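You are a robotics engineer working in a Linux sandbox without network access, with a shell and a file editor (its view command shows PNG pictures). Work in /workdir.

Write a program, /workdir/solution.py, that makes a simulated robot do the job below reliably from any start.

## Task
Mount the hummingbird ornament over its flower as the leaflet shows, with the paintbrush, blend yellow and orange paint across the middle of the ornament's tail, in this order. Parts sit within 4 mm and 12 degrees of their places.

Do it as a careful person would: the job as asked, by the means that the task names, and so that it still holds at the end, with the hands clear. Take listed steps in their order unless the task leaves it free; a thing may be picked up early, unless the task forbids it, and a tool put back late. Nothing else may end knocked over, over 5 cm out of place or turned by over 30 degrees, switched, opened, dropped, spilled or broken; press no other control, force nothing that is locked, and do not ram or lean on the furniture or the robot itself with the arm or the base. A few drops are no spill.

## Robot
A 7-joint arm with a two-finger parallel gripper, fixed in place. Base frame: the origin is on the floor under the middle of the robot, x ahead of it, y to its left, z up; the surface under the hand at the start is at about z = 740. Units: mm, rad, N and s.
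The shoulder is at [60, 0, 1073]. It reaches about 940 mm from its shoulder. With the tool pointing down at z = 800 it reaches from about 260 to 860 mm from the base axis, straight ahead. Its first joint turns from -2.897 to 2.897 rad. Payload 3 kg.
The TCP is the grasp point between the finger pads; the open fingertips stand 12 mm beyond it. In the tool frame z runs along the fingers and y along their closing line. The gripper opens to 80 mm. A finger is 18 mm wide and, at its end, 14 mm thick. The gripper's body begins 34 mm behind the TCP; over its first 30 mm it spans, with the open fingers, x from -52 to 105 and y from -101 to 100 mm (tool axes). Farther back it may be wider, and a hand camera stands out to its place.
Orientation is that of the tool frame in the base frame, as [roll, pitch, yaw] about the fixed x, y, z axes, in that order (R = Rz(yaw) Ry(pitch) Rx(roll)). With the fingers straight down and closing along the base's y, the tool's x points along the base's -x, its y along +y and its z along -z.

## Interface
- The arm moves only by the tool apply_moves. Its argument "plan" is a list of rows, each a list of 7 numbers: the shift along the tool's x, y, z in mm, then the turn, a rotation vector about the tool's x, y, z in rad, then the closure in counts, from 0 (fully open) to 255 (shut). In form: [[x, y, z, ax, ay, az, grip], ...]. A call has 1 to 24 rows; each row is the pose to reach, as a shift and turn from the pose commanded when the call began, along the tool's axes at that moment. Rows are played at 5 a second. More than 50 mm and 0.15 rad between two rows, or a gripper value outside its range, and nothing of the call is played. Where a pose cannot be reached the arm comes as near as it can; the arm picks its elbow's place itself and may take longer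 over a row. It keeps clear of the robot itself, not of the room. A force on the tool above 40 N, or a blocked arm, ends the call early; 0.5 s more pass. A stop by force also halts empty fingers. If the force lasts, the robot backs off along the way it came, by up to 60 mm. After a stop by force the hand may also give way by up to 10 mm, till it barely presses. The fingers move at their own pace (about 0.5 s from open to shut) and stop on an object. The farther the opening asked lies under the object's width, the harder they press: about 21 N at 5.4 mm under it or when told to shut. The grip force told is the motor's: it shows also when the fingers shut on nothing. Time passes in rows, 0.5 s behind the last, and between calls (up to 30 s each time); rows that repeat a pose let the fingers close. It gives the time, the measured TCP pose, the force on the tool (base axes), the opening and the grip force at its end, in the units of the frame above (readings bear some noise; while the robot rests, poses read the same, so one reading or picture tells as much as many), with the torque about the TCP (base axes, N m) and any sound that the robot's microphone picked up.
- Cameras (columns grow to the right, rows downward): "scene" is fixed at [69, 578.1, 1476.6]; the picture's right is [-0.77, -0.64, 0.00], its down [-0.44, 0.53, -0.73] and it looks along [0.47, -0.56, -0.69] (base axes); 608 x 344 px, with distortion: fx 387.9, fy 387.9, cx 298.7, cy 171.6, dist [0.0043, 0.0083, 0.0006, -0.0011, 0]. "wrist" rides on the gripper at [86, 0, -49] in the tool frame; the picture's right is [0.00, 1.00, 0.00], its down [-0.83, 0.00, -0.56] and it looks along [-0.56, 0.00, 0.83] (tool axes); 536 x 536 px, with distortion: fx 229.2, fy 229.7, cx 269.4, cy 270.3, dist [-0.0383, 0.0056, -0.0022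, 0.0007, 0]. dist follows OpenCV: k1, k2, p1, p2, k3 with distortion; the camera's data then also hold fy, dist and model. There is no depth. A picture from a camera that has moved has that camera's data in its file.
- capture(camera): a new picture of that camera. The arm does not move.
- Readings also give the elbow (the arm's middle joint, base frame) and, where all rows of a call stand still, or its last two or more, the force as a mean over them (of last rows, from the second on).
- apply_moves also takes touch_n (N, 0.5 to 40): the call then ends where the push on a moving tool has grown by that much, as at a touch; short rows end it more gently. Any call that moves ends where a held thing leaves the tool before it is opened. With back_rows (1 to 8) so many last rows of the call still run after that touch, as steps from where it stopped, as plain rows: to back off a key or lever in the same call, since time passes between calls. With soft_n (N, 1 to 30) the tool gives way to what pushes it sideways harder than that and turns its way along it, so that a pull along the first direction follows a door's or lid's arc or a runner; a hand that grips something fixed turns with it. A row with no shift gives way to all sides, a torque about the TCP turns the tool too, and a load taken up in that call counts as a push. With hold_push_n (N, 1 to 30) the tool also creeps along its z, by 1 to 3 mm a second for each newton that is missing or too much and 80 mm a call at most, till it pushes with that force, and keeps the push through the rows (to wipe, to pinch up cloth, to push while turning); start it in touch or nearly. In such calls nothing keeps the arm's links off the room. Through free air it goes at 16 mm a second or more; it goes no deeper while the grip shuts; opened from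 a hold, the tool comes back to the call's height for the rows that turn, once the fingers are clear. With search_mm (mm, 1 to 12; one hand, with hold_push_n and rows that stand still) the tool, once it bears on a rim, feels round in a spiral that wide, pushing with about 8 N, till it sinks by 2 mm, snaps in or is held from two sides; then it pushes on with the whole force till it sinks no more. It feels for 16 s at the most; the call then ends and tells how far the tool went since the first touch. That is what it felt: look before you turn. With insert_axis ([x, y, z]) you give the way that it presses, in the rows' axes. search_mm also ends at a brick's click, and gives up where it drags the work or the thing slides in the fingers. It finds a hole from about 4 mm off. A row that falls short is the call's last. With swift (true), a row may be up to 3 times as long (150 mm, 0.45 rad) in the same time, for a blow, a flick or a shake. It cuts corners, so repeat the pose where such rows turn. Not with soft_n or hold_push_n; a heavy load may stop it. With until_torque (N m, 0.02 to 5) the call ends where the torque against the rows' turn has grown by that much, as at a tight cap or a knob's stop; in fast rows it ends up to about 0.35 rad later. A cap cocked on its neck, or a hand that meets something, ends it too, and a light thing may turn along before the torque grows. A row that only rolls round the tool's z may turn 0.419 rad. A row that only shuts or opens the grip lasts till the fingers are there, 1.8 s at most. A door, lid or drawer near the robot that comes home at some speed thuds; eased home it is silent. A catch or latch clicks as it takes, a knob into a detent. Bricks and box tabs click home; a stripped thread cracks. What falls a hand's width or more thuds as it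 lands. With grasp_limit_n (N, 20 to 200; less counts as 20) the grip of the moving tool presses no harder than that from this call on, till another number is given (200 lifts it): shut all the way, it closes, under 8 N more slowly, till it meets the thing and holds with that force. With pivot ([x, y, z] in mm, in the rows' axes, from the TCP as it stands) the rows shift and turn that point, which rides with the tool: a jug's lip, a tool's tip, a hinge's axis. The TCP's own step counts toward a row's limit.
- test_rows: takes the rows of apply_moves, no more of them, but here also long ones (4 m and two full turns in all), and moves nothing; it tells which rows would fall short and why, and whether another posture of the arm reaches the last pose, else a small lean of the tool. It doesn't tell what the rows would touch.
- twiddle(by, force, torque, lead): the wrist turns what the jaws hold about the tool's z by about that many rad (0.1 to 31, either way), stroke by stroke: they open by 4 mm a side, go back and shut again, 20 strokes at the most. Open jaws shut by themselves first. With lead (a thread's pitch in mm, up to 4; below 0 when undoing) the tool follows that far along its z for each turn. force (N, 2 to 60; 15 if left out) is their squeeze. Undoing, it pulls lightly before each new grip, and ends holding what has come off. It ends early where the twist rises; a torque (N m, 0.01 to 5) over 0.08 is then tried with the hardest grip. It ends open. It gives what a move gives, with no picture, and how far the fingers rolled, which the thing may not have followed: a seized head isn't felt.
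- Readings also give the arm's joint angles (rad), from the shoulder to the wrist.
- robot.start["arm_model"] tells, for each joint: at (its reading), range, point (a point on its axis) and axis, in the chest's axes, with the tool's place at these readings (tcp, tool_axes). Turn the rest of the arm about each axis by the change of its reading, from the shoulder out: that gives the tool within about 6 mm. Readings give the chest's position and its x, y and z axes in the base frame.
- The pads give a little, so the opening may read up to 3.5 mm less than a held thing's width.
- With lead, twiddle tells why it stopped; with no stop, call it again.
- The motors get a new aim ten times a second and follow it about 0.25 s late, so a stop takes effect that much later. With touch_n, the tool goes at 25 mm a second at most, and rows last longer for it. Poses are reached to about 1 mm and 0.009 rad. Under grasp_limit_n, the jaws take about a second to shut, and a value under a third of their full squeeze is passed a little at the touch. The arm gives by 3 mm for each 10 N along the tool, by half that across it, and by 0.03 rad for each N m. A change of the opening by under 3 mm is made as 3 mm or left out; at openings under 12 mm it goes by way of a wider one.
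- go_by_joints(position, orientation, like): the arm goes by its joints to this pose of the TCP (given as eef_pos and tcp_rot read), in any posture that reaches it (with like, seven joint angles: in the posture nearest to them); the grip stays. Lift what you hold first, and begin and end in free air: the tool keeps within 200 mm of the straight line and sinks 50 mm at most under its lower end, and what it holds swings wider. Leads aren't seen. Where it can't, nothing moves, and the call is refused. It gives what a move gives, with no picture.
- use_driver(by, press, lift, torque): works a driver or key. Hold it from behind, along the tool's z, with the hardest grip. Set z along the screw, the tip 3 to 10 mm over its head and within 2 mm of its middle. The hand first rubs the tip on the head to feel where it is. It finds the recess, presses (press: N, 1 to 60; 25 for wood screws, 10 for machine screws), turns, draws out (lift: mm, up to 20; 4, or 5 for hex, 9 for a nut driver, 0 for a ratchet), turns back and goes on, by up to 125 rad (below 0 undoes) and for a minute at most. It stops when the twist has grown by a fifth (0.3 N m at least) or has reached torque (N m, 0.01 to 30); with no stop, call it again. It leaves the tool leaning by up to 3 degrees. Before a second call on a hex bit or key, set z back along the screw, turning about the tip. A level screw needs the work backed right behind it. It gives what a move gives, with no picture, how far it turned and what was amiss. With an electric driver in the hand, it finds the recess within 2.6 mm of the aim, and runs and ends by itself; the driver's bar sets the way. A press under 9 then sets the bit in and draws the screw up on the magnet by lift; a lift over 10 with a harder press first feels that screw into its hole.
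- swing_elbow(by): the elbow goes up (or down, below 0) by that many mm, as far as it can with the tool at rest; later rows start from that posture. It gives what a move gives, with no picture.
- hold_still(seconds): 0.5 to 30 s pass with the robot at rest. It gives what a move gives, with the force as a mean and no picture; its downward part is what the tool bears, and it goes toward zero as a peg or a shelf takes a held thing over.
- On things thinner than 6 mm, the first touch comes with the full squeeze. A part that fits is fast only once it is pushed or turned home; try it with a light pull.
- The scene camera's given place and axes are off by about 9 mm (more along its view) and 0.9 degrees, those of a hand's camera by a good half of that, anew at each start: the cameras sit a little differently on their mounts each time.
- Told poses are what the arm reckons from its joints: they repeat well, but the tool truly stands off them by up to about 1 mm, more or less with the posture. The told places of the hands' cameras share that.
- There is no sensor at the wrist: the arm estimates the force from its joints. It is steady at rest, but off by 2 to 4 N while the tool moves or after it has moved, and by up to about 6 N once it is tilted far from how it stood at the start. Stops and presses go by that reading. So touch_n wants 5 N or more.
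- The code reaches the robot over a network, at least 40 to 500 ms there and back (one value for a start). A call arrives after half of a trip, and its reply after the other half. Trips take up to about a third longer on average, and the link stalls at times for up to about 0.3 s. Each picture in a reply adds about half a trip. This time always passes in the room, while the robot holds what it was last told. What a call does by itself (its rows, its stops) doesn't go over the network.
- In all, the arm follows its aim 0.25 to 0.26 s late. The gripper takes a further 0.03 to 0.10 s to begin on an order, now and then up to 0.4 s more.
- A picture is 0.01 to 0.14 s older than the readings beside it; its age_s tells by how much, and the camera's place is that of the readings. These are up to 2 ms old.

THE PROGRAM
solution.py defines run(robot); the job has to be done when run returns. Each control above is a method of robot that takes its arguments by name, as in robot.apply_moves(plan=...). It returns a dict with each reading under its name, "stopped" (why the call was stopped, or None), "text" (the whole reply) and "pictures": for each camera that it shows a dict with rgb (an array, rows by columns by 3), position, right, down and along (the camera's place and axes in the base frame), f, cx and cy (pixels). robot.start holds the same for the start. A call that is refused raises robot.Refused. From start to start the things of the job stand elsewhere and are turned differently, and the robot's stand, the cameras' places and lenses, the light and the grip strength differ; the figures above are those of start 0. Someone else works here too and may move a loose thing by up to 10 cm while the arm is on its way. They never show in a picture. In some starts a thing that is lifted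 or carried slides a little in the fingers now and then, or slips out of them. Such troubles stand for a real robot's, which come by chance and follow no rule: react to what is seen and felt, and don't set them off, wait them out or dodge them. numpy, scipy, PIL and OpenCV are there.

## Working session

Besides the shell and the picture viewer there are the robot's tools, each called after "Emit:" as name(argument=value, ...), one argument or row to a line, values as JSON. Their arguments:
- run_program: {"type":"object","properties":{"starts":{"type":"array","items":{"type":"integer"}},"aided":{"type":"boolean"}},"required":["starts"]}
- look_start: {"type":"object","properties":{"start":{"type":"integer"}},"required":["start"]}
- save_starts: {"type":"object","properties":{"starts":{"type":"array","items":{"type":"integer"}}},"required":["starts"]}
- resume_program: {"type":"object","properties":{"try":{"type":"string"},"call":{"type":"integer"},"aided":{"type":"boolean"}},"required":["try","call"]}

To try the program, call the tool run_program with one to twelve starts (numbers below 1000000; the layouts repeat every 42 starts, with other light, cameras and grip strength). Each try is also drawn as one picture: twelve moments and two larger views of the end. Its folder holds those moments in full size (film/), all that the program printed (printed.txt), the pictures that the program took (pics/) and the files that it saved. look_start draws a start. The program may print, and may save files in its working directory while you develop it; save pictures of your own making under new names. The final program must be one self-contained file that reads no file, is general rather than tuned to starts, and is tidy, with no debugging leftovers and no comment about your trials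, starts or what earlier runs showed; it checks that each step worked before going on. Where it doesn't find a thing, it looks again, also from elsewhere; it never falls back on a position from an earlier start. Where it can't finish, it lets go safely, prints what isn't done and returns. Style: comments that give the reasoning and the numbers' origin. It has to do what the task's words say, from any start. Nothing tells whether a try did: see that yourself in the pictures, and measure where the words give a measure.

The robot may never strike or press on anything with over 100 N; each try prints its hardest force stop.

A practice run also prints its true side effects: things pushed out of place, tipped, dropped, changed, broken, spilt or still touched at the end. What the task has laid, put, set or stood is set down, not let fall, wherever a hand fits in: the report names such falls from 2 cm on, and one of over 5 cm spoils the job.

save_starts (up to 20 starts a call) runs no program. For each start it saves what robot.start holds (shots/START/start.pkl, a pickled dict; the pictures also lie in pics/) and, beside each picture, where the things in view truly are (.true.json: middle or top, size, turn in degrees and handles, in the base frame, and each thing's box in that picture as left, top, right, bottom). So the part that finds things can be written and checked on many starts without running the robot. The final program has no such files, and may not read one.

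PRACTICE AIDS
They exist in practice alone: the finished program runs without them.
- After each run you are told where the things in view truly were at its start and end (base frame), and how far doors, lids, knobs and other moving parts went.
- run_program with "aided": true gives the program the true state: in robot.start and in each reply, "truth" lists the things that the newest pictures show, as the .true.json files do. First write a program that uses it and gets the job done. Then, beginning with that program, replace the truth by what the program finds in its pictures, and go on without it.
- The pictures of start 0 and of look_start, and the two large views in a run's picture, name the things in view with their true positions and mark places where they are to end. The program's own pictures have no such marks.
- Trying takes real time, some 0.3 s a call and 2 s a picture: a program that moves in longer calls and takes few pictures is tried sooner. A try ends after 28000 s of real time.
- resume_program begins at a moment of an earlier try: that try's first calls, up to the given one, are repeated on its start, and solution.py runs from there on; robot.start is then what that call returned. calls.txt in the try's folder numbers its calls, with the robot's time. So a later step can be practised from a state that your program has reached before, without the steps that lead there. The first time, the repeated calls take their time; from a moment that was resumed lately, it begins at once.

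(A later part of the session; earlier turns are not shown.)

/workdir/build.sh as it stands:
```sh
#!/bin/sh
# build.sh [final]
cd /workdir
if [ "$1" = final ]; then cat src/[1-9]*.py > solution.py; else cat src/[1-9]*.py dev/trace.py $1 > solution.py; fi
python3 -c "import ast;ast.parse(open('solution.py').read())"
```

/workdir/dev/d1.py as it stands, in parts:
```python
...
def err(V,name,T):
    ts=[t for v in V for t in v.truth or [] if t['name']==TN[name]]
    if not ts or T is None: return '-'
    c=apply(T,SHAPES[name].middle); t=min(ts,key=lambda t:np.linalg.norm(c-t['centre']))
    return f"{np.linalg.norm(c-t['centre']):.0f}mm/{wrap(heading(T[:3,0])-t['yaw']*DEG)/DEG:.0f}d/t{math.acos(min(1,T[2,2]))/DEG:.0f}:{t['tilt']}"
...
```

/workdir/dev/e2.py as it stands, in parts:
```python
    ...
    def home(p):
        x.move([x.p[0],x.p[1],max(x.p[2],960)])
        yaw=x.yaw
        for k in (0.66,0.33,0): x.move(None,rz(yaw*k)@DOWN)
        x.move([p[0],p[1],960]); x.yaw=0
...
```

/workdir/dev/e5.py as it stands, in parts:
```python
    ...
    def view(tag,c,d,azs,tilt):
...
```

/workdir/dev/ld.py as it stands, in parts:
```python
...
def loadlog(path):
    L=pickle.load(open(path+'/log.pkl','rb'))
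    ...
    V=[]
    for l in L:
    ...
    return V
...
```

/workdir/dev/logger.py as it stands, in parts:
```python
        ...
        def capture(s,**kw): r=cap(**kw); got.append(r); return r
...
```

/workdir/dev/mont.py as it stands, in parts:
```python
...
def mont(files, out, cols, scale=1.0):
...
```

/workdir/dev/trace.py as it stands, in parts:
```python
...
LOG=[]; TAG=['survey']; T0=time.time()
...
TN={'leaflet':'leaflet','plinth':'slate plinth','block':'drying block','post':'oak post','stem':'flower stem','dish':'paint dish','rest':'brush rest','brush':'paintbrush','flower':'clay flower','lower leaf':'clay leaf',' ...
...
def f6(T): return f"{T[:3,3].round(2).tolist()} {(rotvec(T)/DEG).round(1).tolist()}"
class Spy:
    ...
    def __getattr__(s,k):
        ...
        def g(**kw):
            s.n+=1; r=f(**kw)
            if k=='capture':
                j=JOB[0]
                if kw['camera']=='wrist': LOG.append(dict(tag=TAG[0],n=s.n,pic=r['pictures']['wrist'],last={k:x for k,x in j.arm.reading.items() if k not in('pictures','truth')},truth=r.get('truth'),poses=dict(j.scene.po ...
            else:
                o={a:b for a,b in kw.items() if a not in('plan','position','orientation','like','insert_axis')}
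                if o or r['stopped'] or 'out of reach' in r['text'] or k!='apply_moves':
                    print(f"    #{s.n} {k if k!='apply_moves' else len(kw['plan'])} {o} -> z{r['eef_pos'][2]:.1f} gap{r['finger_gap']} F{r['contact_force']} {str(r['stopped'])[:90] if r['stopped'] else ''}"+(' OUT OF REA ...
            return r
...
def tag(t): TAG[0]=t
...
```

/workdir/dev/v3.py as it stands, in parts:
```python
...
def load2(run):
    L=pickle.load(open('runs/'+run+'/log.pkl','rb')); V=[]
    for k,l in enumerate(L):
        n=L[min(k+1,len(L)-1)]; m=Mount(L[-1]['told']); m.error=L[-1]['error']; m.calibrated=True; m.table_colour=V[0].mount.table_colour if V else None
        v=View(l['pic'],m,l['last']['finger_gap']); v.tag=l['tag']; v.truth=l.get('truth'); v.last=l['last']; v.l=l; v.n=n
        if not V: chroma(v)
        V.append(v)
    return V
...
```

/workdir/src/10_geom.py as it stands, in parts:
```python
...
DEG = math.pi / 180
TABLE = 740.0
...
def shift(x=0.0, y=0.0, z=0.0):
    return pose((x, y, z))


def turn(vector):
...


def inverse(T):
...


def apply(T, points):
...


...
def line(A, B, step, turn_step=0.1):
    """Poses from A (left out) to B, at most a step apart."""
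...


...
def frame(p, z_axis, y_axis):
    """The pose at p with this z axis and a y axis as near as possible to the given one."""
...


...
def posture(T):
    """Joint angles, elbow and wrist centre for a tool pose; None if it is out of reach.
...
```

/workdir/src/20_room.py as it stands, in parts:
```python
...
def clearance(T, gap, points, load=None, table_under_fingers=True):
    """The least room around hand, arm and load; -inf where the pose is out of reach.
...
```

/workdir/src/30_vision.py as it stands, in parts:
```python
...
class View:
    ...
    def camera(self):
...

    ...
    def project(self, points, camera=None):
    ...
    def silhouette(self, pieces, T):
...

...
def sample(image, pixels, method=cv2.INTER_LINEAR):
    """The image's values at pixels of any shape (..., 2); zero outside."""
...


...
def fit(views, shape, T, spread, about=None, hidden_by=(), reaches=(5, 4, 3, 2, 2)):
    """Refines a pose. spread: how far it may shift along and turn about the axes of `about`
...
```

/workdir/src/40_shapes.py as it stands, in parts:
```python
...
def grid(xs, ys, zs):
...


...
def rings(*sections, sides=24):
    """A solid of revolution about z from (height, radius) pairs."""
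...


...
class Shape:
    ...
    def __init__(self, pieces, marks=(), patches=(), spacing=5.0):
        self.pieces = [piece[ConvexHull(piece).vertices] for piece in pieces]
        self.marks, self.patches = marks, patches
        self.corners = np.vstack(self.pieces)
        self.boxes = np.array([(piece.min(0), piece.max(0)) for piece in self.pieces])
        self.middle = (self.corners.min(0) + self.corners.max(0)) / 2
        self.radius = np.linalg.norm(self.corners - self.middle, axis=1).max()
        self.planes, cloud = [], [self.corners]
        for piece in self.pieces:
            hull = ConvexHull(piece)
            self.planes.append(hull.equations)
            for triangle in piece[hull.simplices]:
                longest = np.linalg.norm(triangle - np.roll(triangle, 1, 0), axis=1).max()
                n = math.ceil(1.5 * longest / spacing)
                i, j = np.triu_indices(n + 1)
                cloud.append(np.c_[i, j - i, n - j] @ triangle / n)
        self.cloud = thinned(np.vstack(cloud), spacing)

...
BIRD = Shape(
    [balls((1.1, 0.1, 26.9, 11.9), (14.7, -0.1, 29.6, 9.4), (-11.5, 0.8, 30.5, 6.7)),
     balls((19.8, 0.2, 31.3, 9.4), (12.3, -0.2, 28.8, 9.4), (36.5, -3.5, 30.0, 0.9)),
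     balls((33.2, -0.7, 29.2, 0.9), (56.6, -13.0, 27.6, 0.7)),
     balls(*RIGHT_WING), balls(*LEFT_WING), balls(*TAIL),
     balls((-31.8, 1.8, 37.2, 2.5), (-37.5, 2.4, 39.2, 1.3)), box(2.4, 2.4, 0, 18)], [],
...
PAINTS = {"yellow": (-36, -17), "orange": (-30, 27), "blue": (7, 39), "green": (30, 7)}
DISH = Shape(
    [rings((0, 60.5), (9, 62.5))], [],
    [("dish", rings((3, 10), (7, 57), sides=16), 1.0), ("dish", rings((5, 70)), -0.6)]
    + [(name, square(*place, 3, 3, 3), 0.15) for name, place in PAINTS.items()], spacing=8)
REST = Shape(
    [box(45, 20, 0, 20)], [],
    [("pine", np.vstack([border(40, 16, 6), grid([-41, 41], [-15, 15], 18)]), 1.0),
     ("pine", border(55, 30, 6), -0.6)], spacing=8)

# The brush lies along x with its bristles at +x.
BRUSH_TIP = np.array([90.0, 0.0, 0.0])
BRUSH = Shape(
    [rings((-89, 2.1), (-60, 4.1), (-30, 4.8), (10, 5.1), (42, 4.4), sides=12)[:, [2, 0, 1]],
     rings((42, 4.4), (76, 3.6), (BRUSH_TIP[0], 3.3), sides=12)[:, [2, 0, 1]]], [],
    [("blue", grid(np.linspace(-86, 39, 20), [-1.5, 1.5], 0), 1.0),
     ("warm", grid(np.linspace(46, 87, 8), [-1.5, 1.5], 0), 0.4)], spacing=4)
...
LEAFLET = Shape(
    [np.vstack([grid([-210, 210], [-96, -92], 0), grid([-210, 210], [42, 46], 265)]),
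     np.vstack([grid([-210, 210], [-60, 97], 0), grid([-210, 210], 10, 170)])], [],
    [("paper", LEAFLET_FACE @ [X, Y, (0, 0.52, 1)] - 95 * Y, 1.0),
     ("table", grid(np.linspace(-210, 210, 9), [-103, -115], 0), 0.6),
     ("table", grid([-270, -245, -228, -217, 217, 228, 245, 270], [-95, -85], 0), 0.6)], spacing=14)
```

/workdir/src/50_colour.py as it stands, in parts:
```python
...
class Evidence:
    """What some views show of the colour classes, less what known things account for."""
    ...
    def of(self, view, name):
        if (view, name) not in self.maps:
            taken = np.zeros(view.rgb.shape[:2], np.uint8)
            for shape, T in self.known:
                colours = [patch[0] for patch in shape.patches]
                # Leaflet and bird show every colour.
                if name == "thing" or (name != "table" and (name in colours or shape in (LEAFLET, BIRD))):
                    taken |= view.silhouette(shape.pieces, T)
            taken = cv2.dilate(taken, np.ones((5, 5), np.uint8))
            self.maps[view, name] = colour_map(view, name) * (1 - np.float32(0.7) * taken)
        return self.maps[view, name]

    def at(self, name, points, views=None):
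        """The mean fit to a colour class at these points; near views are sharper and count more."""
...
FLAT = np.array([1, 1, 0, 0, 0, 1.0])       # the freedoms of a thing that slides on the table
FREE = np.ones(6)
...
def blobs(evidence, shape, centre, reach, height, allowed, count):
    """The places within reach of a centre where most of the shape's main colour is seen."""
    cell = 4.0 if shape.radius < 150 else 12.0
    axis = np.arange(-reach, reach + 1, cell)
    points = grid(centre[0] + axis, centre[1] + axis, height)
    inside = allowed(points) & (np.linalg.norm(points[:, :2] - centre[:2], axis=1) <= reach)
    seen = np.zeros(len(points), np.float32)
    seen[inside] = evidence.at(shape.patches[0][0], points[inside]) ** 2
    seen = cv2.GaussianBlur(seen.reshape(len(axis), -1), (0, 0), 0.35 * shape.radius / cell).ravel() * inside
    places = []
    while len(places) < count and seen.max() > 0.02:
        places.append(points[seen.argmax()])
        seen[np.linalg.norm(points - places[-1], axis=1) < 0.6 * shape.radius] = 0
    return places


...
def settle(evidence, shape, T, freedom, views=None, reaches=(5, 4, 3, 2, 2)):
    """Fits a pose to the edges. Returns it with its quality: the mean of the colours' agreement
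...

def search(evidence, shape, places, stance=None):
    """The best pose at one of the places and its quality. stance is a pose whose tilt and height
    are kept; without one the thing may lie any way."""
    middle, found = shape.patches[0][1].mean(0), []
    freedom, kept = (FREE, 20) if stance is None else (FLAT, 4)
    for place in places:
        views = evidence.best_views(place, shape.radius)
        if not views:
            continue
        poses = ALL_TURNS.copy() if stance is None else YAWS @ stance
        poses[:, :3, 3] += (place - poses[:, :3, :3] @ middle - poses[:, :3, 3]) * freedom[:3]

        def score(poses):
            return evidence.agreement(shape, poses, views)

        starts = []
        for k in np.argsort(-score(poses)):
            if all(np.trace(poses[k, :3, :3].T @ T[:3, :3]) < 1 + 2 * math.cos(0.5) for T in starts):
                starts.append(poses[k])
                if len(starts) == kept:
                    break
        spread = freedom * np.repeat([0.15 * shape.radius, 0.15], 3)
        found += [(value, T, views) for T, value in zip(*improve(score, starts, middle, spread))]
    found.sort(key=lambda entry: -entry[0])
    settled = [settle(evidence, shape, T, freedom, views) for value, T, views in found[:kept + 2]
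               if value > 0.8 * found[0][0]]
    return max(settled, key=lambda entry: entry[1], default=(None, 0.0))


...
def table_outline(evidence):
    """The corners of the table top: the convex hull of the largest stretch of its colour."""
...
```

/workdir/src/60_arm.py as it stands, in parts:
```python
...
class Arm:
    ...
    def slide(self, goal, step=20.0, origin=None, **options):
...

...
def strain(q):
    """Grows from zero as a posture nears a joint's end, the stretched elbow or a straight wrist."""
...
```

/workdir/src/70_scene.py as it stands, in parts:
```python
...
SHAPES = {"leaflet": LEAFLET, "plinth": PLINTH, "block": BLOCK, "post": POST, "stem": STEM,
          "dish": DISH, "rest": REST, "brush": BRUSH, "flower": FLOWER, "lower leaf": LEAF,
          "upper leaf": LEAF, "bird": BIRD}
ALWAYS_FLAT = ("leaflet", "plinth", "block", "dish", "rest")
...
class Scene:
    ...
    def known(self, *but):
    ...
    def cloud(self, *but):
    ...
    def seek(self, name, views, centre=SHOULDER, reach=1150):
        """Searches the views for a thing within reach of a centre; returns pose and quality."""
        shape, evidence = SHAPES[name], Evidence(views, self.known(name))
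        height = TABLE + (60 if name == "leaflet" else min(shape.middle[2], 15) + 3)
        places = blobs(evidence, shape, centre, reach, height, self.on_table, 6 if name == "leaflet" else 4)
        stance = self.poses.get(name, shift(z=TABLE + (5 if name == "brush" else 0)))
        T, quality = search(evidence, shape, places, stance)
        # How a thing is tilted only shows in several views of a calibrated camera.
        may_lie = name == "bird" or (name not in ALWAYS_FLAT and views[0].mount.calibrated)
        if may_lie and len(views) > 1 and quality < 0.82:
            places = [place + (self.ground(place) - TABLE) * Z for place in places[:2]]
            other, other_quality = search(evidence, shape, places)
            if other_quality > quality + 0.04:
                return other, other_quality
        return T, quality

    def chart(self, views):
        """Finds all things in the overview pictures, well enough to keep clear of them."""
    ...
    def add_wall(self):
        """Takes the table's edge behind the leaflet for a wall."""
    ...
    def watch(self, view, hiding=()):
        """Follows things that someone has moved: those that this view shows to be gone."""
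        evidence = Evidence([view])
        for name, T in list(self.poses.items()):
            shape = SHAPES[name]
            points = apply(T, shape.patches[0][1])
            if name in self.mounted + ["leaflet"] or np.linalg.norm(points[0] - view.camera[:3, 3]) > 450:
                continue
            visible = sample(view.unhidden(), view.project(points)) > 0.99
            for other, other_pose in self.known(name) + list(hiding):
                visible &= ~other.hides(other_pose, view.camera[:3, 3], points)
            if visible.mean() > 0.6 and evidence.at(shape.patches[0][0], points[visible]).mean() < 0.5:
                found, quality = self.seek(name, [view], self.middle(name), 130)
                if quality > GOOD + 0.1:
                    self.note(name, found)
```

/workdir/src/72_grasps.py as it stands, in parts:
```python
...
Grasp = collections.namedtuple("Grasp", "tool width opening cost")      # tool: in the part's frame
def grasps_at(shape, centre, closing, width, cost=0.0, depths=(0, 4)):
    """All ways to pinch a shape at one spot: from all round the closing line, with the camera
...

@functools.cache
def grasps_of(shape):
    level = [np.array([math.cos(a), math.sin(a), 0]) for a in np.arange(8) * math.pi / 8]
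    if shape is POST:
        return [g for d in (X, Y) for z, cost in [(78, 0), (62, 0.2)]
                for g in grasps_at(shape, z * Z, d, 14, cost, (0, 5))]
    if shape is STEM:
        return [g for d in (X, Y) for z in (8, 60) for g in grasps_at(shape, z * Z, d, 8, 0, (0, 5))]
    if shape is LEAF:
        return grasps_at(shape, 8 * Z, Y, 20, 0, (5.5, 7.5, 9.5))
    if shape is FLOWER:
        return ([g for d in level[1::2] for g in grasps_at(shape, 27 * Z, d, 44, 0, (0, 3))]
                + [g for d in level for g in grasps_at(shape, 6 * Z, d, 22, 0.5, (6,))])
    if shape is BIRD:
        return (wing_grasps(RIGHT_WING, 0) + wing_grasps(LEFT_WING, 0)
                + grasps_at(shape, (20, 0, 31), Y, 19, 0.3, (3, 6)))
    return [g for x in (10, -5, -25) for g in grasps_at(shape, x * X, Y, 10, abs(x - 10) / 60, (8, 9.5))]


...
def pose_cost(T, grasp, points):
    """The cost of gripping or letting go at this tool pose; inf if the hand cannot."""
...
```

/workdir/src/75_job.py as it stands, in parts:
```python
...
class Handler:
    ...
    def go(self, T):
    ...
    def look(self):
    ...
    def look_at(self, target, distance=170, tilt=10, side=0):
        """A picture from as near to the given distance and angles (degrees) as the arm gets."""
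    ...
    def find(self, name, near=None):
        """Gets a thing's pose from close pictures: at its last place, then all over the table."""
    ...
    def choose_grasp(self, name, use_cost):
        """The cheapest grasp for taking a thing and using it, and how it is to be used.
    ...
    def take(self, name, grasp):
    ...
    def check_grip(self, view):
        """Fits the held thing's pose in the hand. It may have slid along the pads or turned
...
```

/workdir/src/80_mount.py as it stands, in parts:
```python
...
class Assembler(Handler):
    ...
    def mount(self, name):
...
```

View /workdir/dev/a.png

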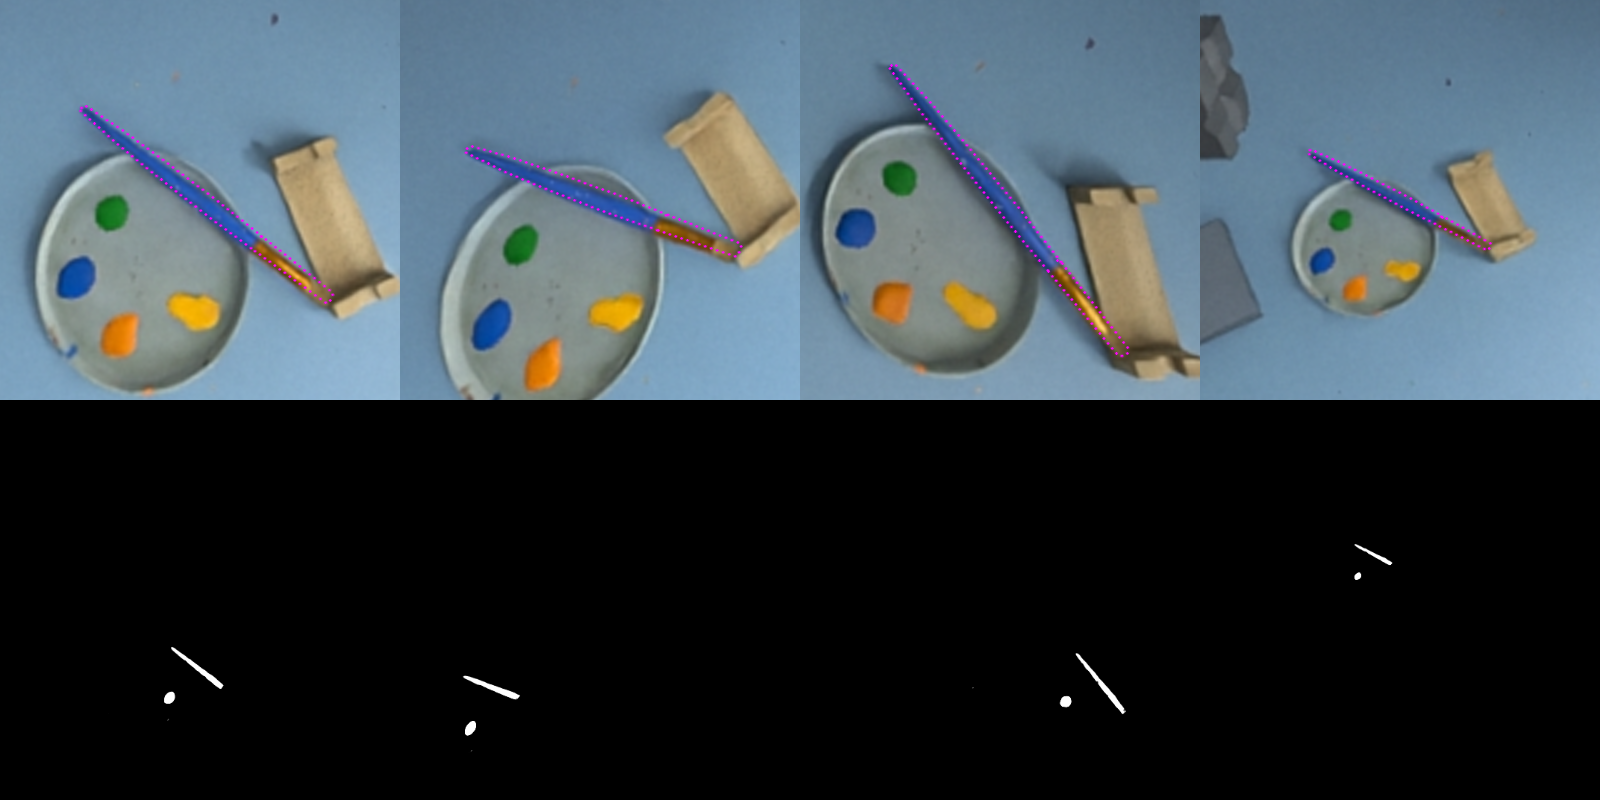

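```bash
cd /workdir && python3 - <<'E'
import re
p='src/50_colour.py'; s=open(p).read()
old=s[s.index("            for shape, T in self.known:\n                colours ="):s.index("            taken = cv2.dilate(taken")]
new='''            for shape, T in self.known:
                if shape is DISH and name in PAINTS:
                    taken |= view.silhouette([rings((3, 13)) + (*PAINTS[name], 0)], T)
                # Leaflet and bird show every colour.
                elif name in ("thing", shape.colour) or (name != "table" and shape in (LEAFLET, BIRD)):
                    taken |= view.silhouette(shape.pieces, T)
'''
s=s.replace(old,new)
s=s.replace("evidence.at(shape.patches[0][0], points[inside])","evidence.at(shape.colour, points[inside])")
old=s[s.index("def search(evidence"):s.index("    for place in places:\n        views = evidence.best")]
new='''def search(evidence, shape, places, stance=None, freedom=FREE):
    """The best pose at one of the places and its quality. stance is a pose whose tilt and height
    the search begins with; without one the thing may lie any way."""
    middle, found = shape.patches[0][1].mean(0), []
    kept, placed = (20, FREE) if stance is None else (4, FLAT)
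'''
s=s.replace(old,new).replace("- poses[:, :3, 3]) * freedom[:3]","- poses[:, :3, 3]) * placed[:3]")
open(p,'w').write(s)
p='src/40_shapes.py'; s=open(p).read()
s=s.replace("self.marks, self.patches = marks, patches\n","self.marks, self.patches = marks, patches\n        self.colour = patches[0][0] if patches else None\n")
open(p,'w').write(s)
p='src/70_scene.py'; s=open(p).read()
old=s[s.index("        stance = self.poses.get(name, shift(z=TABLE + (5"):s.index("        if may_lie and len(views)")]
new='''        # Height and tilt only show in several views of a calibrated camera.
        solid = len(views) > 1 and views[0].mount.calibrated
        if name == "brush":
            # It lies on the table, or up to 9 mm higher and 7 degrees askew on dish or rest.
            return search(evidence, shape, places, shift(z=TABLE + 9), FLAT + 0.3 * solid * (FREE - FLAT))
        T, quality = search(evidence, shape, places, self.poses.get(name, shift(z=TABLE)), FLAT)
        may_lie = name == "bird" or (name not in ALWAYS_FLAT and solid)
'''
s=s.replace(old,new).replace("evidence.at(shape.patches[0][0], points[visible])","evidence.at(shape.colour, points[visible])")
open(p,'w').write(s)
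E
cat > dev/d3.py <<'E'
__name__='x'
exec(open('/workdir/dev/v3.py').read()); exec(open('/workdir/dev/d1.py').read())
for run in ['011_start0','010_start13']:
  for cal in (0,1):
    V=load2(run); W=[v for v in V if v.tag in('survey','plinth')][:13] if cal else [v for v in loadlog('runs/'+run) if v.tag=='survey']
    S=Scene((0,600,1500)); sk=S.seek; Q={}
    def f(n,*a):
        r=sk(n,*a); Q[n]=r[1]; return r
    S.seek=f; t0=time.time(); S.chart(W); print(run,cal,round(time.time()-t0),' '.join(f"{k}:{Q.get(k,0):.2f},{err(V[:13],k,S.poses.get(k))}" for k in SHAPES))
E
python3 dev/d3.py
cat > dev/res.py <<'E'
# res.py RUN CALL -> dev/state.py: what the program knew at the last picture before that call
__name__='x'
exec(open('/workdir/dev/v3.py').read())
import base64,zlib
V=load2(sys.argv[1]); call=int(sys.argv[2])
later=[v for v in V if v.l['n']>call]; l=(later[0] if later else V[-1]).l
if 'table' in V[-1].l: table,fix=V[-1].l['table'],V[-1].l['fixtures']
else:
    S=Scene((69,578,1476)); S.table=table_outline(Evidence(V[:13])); S.poses=dict(l['poses']); S.add_wall(); table,fix=S.table.points[S.table.vertices],S.fixtures
st=dict(poses={k:T.tolist() for k,T in l['poses'].items()},mounted=l['mounted'],held=l['held'],grip=None if l['grip'] is None else l['grip'].tolist(),error=l['error'].tolist(),told=l['told'].tolist(),table=table.tolist(),fixtures=fix.round().tolist(),colour=V[0].mount.table_colour.tolist(),extra=l.get('extra'))
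print('state of call',l['n'],'held',l['held'],'mounted',l['mounted'])
open('dev/state.py','w').write(f'''
import base64,zlib
STATE=pickle.loads(zlib.decompress(base64.b64decode({base64.b64encode(zlib.compress(pickle.dumps(st)))!r})))
def restored(cls,robot):
    S=STATE; robot.start=dict(robot.start); robot.start['pictures']={{'wrist':robot.r.capture(camera='wrist')['pictures']['wrist'],'scene':{{'position':(69,578,1476)}}}}
    job=cls(robot); s,m=job.scene,job.arm.mount
    s.poses={{k:np.array(T) for k,T in S['poses'].items()}}; s.mounted=S['mounted']; s.table=ConvexHull(S['table']); s.fixtures=np.array(S['fixtures'])
    m.error,m.told,m.calibrated,m.table_colour=np.array(S['error']),np.array(S['told']),True,np.array(S['colour'])
    job.arm.closure=255 if S['held'] else int(round(255*(1-min(80,job.arm.gap)/80)))
    if S['held']: job.held,job.grip=S['held'],np.array(S['grip'])
    if S['extra']:
        for k,x in S['extra'].items(): setattr(job,k,Grasp(*x) if k=='grasp' and x else x)
    return job
''')
E
python3 dev/res.py 011_start0 141
```

```text
011_start0 0 6 leaflet:0.79,4mm/-1d/t0:0 plinth:0.75,4mm/0d/t0:0 block:0.73,3mm/0d/t0:0 post:0.00,3mm/0d/t0:0 stem:0.00,4mm/0d/t0:0 dish:0.70,5mm/-2d/t0:0 rest:0.66,6mm/-0d/t0:0 brush:0.81,9mm/-1d/t0:2 flower:0.62,5mm/0d/t0:0 lower leaf:0.70,6mm/-0d/t0:0 upper leaf:0.66,7mm/1d/t0:0 bird:0.72,10mm/0d/t50:51
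011_start0 1 7 leaflet:0.82,1mm/-0d/t0:0 plinth:0.91,1mm/0d/t0:0 block:0.90,1mm/0d/t0:0 post:0.00,1mm/0d/t0:0 stem:0.00,1mm/0d/t0:0 dish:0.86,1mm/-3d/t0:0 rest:0.76,0mm/-0d/t0:0 brush:0.92,4mm/-0d/t1:2 flower:0.91,1mm/-0d/t0:0 lower leaf:0.94,1mm/-1d/t0:0 upper leaf:0.91,1mm/-0d/t0:0 bird:0.83,2mm/1d/t50:51
010_start13 0 7 leaflet:0.77,8mm/0d/t0:0 plinth:0.83,5mm/0d/t0:0 block:0.69,2mm/-1d/t0:0 post:0.00,1mm/-1d/t0:0 stem:0.00,1mm/-1d/t0:0 dish:0.75,7mm/-2d/t0:0 rest:0.70,6mm/0d/t0:0 brush:0.78,7mm/1d/t0:2 flower:0.64,4mm/90d/t0:0 lower leaf:0.71,4mm/3d/t0:0 upper leaf:0.63,5mm/2d/t0:0 bird:0.77,5mm/-1d/t52:51
010_start13 1 8 leaflet:0.91,2mm/-0d/t0:0 plinth:0.95,1mm/0d/t0:0 block:0.88,2mm/-0d/t0:0 post:0.00,1mm/-0d/t0:0 stem:0.00,1mm/-0d/t0:0 dish:0.91,1mm/-3d/t0:0 rest:0.84,1mm/0d/t0:0 brush:0.93,0mm/-0d/t2:2 flower:0.88,1mm/180d/t0:0 lower leaf:0.97,1mm/1d/t0:0 upper leaf:0.95,2mm/1d/t0:0 bird:0.83,1mm/-2d/t52:51
state of call 141 held None mounted ['post', 'stem', 'lower leaf', 'flower', 'bird']
```

```bash
cd /workdir && cat > dev/x1.py <<'E'

def brush_pose(job, tip, azimuth, pitch):
    """tool pose with the brush's tip at a point, pointing pitch below level towards azimuth"""
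    B = shift(*tip) @ turn(azimuth * Z) @ turn(pitch * Y) @ shift(*-BRUSH_TIP)
    return B @ inverse(job.grip)
def best_az(job, tips, pitch, but):
    pts=job.scene.cloud(*but); out=[]
    for a in range(0,360,15):
        Ts=[brush_pose(job,t,a*DEG,pitch) for t in tips]
        c=min(clearance(T,10,pts) for T in Ts)
        if c>8: out.append((max(strain(posture(T)[0]) for T in Ts)+0.1*np.abs(posture(Ts[0])[0]-job.arm.joints).max(),a))
    print('azimuths',[(round(c,2),a) for c,a in out]); return min(out)[1]*DEG
def tr(name):
    return [(t['centre'],t['yaw'],t['tilt'],t['foot_top_z']) for t in LOG[-1]['truth'] if t['name']==TN[name]]
def _run(robot):
    job=restored(Assembler,robot); s=job.scene; arm=job.arm
    s.poses['bird']=shift(z=-4)@s.poses['bird']; tag('bird')
    tail=apply(s.poses['bird'],(-25,0,36))
    vs=[job.look_at(tail,120,t,a) for t,a in [(10,0),(40,90),(40,-60)]]
    T,q=settle(Evidence(vs,s.known('bird')),BIRD,s.poses['bird'],FREE,vs); print('bird',q,f6(inverse(s.poses['plinth'])@T),tr('bird')); s.poses['bird']=T
    s.poses['brush']=shift(609,-210,753.5)@turn(-146*DEG*Z)
    job.find('brush'); job.find('dish'); home=s.poses['brush']; print('brush',f6(home))
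    g=Grasp(frame((10,0,0),(math.sin(30*DEG),0,-math.cos(30*DEG)),-Y)@shift(z=-5),10,22,0)
    print('cost',pose_cost(home@g.tool,g,s.cloud('brush')),g.tool)
    job.take('brush',g)
    pitch=60*DEG
    for colour in ('yellow',):
        tag('dip '+colour); p=apply(s.poses['dish'],(*PAINTS[colour],0))
        az=best_az(job,[p+4*Z],pitch,['dish']); job.go(brush_pose(job,p+40*Z,az,pitch))
        for h in (20,10,7,5.5,4,2.5,20):
            arm.slide(brush_pose(job,p+h*Z,az,pitch),2); v=job.look(); print('h',h,len(LOG)-1,arm.force,tr('brush'),arm.reading['text'][-150:].replace('\n','|') if h==2.5 else '')
        job.check_grip(v)
    tag('paint'); tail=apply(s.poses['bird'],(-25,0,36.3))
    az=best_az(job,[tail],pitch,['bird']); job.go(brush_pose(job,tail+40*Z,az,pitch)); job.check_grip(job.look())
    for h in (8,5,3,1.5,0,-1.5):
        arm.slide(brush_pose(job,tail+h*Z,az,pitch),2); v=job.look(); print('h',h,len(LOG)-1,arm.force,tr('brush'),tr('bird'))
        arm.slide(brush_pose(job,tail+25*Z,az,pitch),5); v=job.look()
    job.check_grip(v)
E
python3 - <<'E'
p='/workdir/dev/trace.py'; s=open(p).read()
s=s.replace("mounted=list(j.scene.mounted)))","mounted=list(j.scene.mounted),table=None if j.scene.table is None else j.scene.table.points[j.scene.table.vertices],fixtures=j.scene.fixtures,colour=j.arm.mount.table_colour,extra={k:(tuple(x) if k=='grasp' and x else x) for k,x in vars(j).items() if k in('grasp','home')}))")
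s=s.replace("if kw['camera']=='wrist': LOG","if kw['camera']=='wrist' and j: LOG")
open(p,'w').write(s)
p='/workdir/dev/v3.py'; s=open(p).read()
s=s.replace("m.table_colour=V[0].mount.table_colour if V else None","m.table_colour=V[0].mount.table_colour if V else L[-1].get('colour')")
open(p,'w').write(s)
E
./build.sh "dev/state.py dev/x1.py"
```

```text
(no output)
```

Emit:
resume_program(
  try="011_start0",
  call=141,
  aided=true,
)

```text
start 0: the program crashed; ended at 332 s after 19 calls; force stops 1, the hardest at 65 N; side effects: none; picture: runs/012_start0/film.png
truly, at the start (base frame, mm): slate plinth middle [620.0, 14.0, 750.0], turned -92.0 degrees; oak post middle [649.0, 235.0, 789.0], turned -70.0 degrees; flower stem middle [666.0, 188.0, 778.0], turned -70.0 degrees; clay leaf middle [510.0, 130.0, 746.0], turned 104.0 degrees; clay leaf middle [369.0, 218.0, 746.0], turned -167.0 degrees; clay flower middle [505.0, 429.0, 755.0], turned 115.0 degrees; hummingbird ornament middle [388.0, 13.0, 758.0], turned 173.0 degrees; paintbrush middle [610.0, -210.0, 753.0], turned -146.0 degrees; paint dish middle [588.0, -168.0, 745.0], turned 4.0 degrees; brush rest middle [570.0, -280.0, 750.0], turned 0.0 degrees
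truly, at the end (base frame, mm): slate plinth middle [620.0, 15.0, 750.0], turned -92.0 degrees; oak post middle [626.0, 50.0, 789.0], turned -91.0 degrees; flower stem middle [604.0, -60.0, 764.0], turned 152.0 degrees; clay leaf middle [510.0, 130.0, 746.0], turned 104.0 degrees; clay leaf middle [613.0, -17.0, 772.0], turned -98.0 degrees; clay flower middle [522.0, -2.0, 755.0], turned 37.0 degrees; hummingbird ornament middle [628.0, 41.0, 849.0], turned -91.0 degrees; paintbrush middle [609.0, -210.0, 753.0], turned -147.0 degrees; paint dish middle [587.0, -168.0, 745.0], turned 4.0 degrees; brush rest middle [570.0, -280.0, 750.0], turned 0.0 degrees; leaflet middle [848.0, 136.0, 873.0], turned -93.0 degrees
bird 0.6872013295895547 [-35.4, 5.18, 77.31] [-0.9, -0.1, 0.7] [([628.0, 41.0, 849.0], -91.0, 0, [816.0, 882.0])]
found brush p4 [607.0, -211.0, 752.0] tilt 2 truth d[-3.4, -1.2, -0.9] yaw-146.0 tilt2 z[747.0, 760.0]
found dish p5 [589.0, -167.0, 744.0] tilt 0 truth d[1.3, 0.9, -0.5] yaw4.0 tilt0 z[740.0, 749.0]
brush [606.99, -210.94, 752.07] [-2.6, -0.8, -146.4]
cost inf [[ 0.87  0.    0.5   7.5 ]
 [ 0.   -1.    0.    0.  ]
 [ 0.5   0.   -0.87  4.33]
 [ 0.    0.    0.    1.  ]]
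  take brush #13 at [7.5, 0.0, 4.3] z [0.5, 0.0, -0.87] y [0.0, -1.0, 0.0]
    #17 13 {'touch_n': 8} -> z764.2 gap22.0 F[0.1, 2.7, -0.1] stopped in row 13: the force on the tool changed by as much as was asked; the commanded po
pictures 7 real 412 robot 331.6
Traceback (most recent call last):
  File "solution.py", line 1554, in run
    try: _run(Spy(robot))
         ~~~~^^^^^^^^^^^^
  File "solution.py", line 1594, in _run
    job.take('brush',g)
    ~~~~~~~~^^^^^^^^^^^
  File "solution.py", line 1531, in g
    r=f(self,*a,**k)
  File "solution.py", line 1337, in take
    raise Setback(f"the fingers met something on their way to the {name}")
<run_path>.Setback: the fingers met something on their way to the brush
```

```bash
cd /workdir && python3 dev/v3.py 012_start0 0r,1r,2r,3,4,6 200 1.4 3 240
```

```text
(no output)
```

View /workdir/dev/a.png

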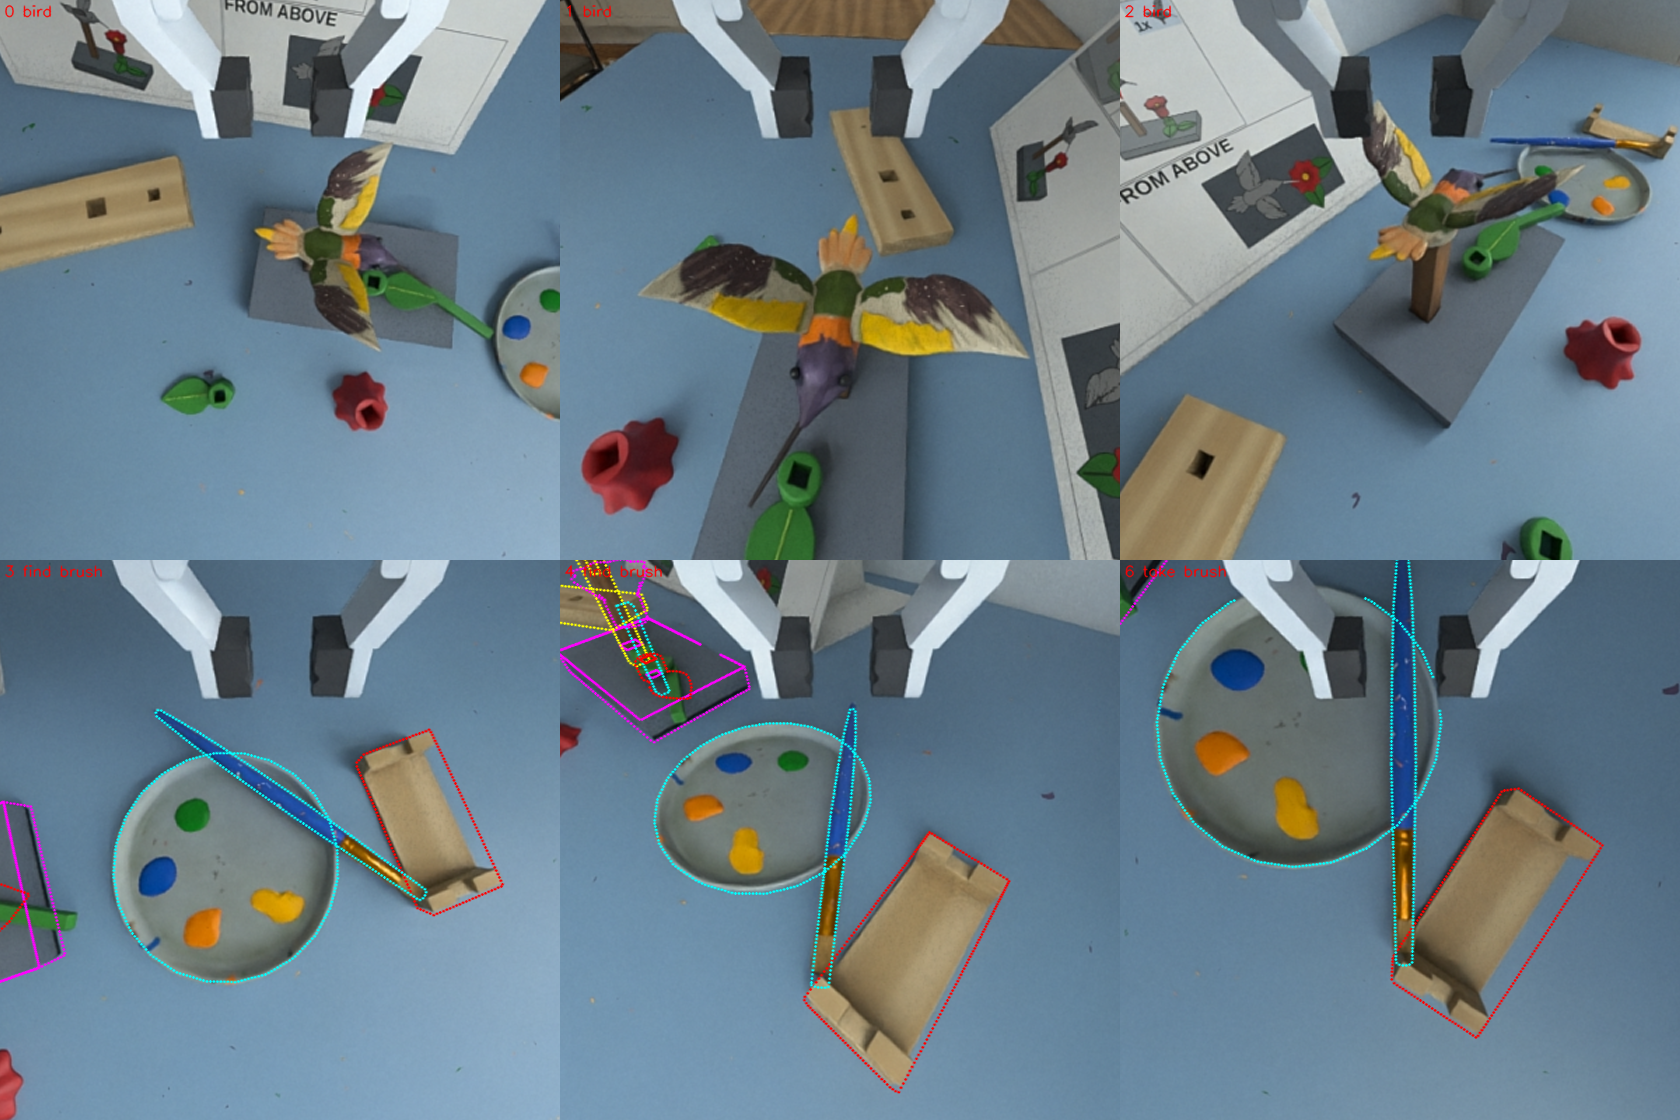

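```bash
cd /workdir && cat > dev/b3.py <<'E'
__name__='x'
exec(open('/workdir/dev/v3.py').read())
ims=[]
for run,ks in [('012_start0',(3,4,5,6)),('011_start0',(5,6))]:
    V=load2(run); T=shift(610,-210,753.5)@turn(-146*DEG*Z)
    vs=[V[k] for k in ks]; T,_=fit(vs,BRUSH,T,(0.01,2,2,0,0.03,0.03),T)
    for v in vs:
        x,y=np.meshgrid(np.arange(-100,100,0.125),np.arange(-9,9,0.125)); z=np.sqrt(np.maximum(0,4.2**2-y*y))*(abs(x)<88)
        im=np.ascontiguousarray(sample(v.rgb,v.project(apply(T,np.dstack([x,y,z]))),cv2.INTER_CUBIC)[...,::-1])
        for a in range(-90,91,10): cv2.line(im,((a+100)*8,0),((a+100)*8,25 if a%50 else 45),(0,0,255),1)
        ims.append(im)
mont(ims,'dev/a.png',1,1)
E
python3 dev/b3.py
```

```text
(no output)
```

View /workdir/dev/a.png

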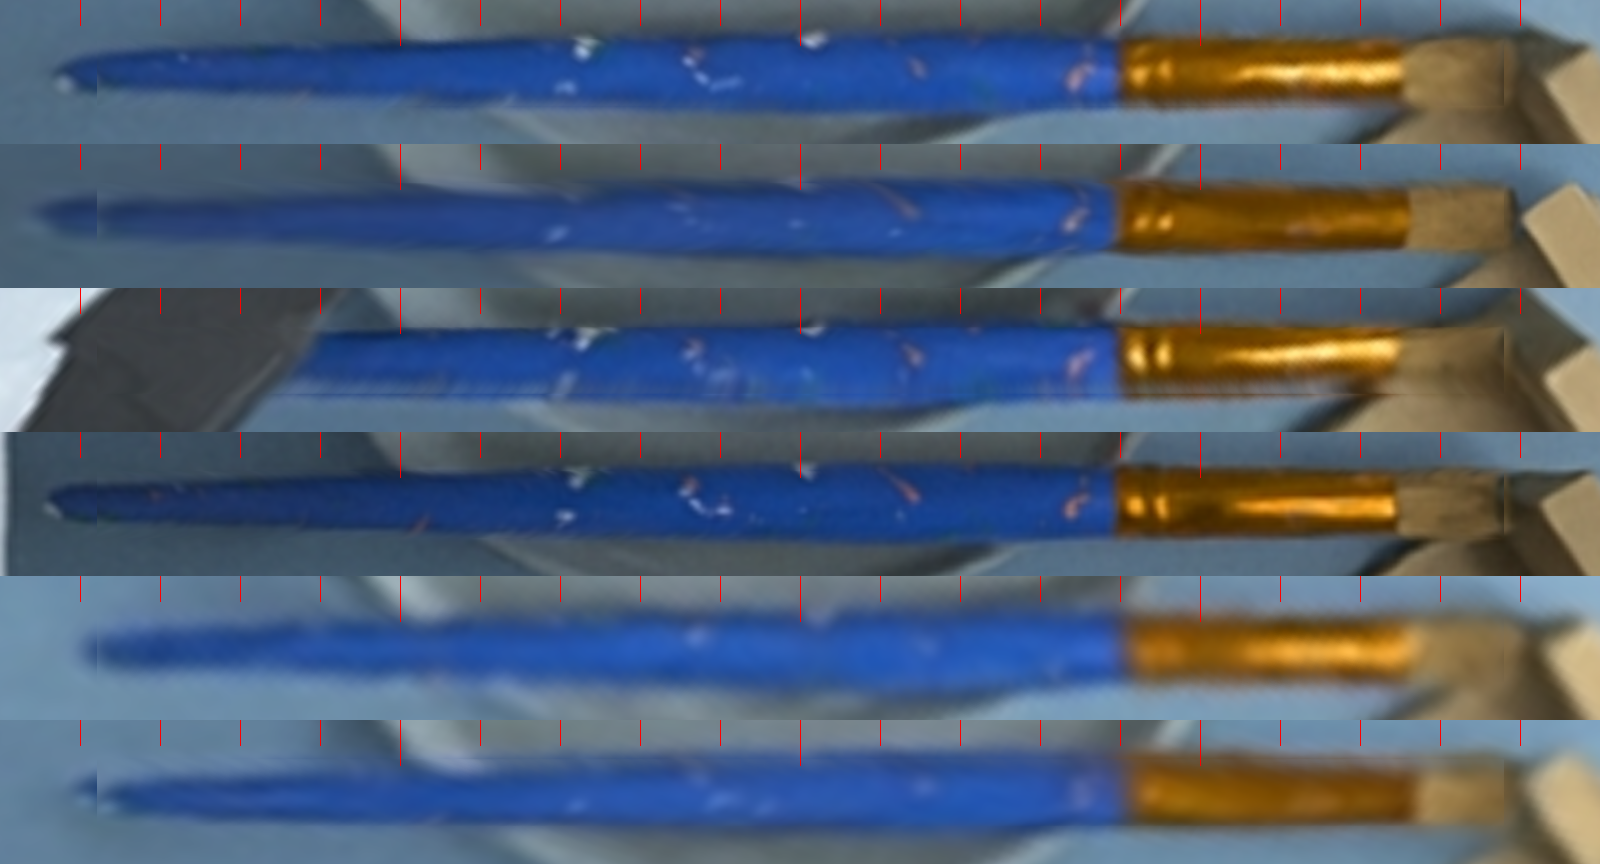

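```bash
cd /workdir && python3 - <<'E'
p='src/40_shapes.py'; s=open(p).read()
s=s.replace("BRUSH_TIP = np.array([90.0, 0.0, 0.0])","BRUSH_TIP = np.array([89.5, 0.0, 0.0])")
s=s.replace("""    [rings((-89, 2.1), (-60, 4.1), (-30, 4.8), (10, 5.1), (42, 4.4), sides=12)[:, [2, 0, 1]],
     rings((42, 4.4), (76, 3.6), (BRUSH_TIP[0], 3.3), sides=12)[:, [2, 0, 1]]], [],""",
"""    [rings((-89.5, 1.8), (-60, 3.9), (-30, 4.6), (10, 4.9), (40.5, 4.3), sides=12)[:, [2, 0, 1]],
     rings((40.5, 4.3), (76, 3.7), (BRUSH_TIP[0], 3.5), sides=12)[:, [2, 0, 1]]],
    [grid(40.5, [-2.5, 2.5], 3.9), grid(76, [-2.5, 2.5], 2.5)],       # the ferrule's ends""")
s=s.replace("""for name, place in PAINTS.items()], spacing=8)
""","""for name, place in PAINTS.items()], spacing=8)
# The fingers may reach into it: a rim, and a floor with paint on it.
DISH.cloud = np.vstack([rings((0, 60.5), (5, 58), (9, 60), (9, 62.5), sides=90),
                        rings(*[(4, r) for r in range(6, 58, 7)], sides=48)])
""")
open(p,'w').write(s)
p='src/72_grasps.py'; s=open(p).read()
s=s.replace("""    return [g for x in (10, -5, -25) for g in grasps_at(shape, x * X, Y, 10, abs(x - 10) / 60, (8, 9.5))]
""","""    return brush_grasps()
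""")
s=s.replace('''@functools.cache
def grasps_of''','''def brush_grasps():
    """The bristles are on the camera's side. Only the handle's line of contact with the pads
    keeps the brush from pivoting, so it should be long."""
    found, along = [], np.linspace(-15, 15, 61)[:, None] * X
    for x, lean, depth in itertools.product((10, 22, -2, -14), (0, 10, 20, 30), np.arange(3, 12.5, 1.0)):
        tool = shift(x) @ turn((math.pi - lean * DEG) * Y) @ turn(math.pi * Z) @ shift(z=-depth)
        contact = apply(inverse(tool), along + x * X)
        length = 0.5 * np.sum((np.abs(contact[:, 0]) < 9) & (contact[:, 2] < 11))
        if length > 8:
            found.append(Grasp(tool, 10, 20, abs(x - 10) / 80 + (19 - length) / 20 + 0.04 * depth))
    return found


@functools.cache
def grasps_of''')
open(p,'w').write(s)
p='dev/x1.py'; s=open(p).read()
old=s[s.index("    g=Grasp(frame"):s.index("    job.take(")]
s=s.replace(old,"    g,_=job.choose_grasp('brush',lambda g:(0.3*(1-g.tool[0,2]),None)); print(g)\n")
s=s.replace("for t,a in [(10,0),(40,90),(40,-60)]]","for t,a in [(10,0),(40,90)]]").replace("pitch=60*DEG","pitch=50*DEG")
open(p,'w').write(s)
E
cat > dev/t3.py <<'E'
exec(open('/workdir/dev/ld.py').read())
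G=brush_grasps(); print(len(G)); 
for g in G[::23][:6]: print(g.tool[:3].ravel(),round(g.cost,2),apply(inverse(g.tool),BRUSH_TIP))
E
python3 dev/t3.py; ./build.sh "dev/state.py dev/x1.py"
```

```text
141
[ 1.  0.  0. 10.  0. -1.  0.  0.  0.  0. -1.  3.] 0.2 [79.5  0.   3. ]
[ 0.94  0.    0.34  6.92  0.   -1.    0.    0.    0.34  0.   -0.94  8.46] 0.53 [74.71  0.   36.19]
[ 0.98  0.    0.17 21.13  0.   -1.    0.    0.    0.17  0.   -0.98  4.92] 0.38 [66.47  0.   16.72]
[ 0.87  0.    0.5  17.    0.   -1.    0.    0.    0.5   0.   -0.87  8.66] 0.9 [58.46  0.   43.75]
[ 0.94  0.    0.34 -4.39  0.   -1.    0.    0.    0.34  0.   -0.94  6.58] 0.4 [85.98  0.   38.29]
[  0.98   0.     0.17 -14.69   0.    -1.     0.     0.     0.17   0.    -0.98   3.94] 0.48 [101.93   0.    21.97]
```

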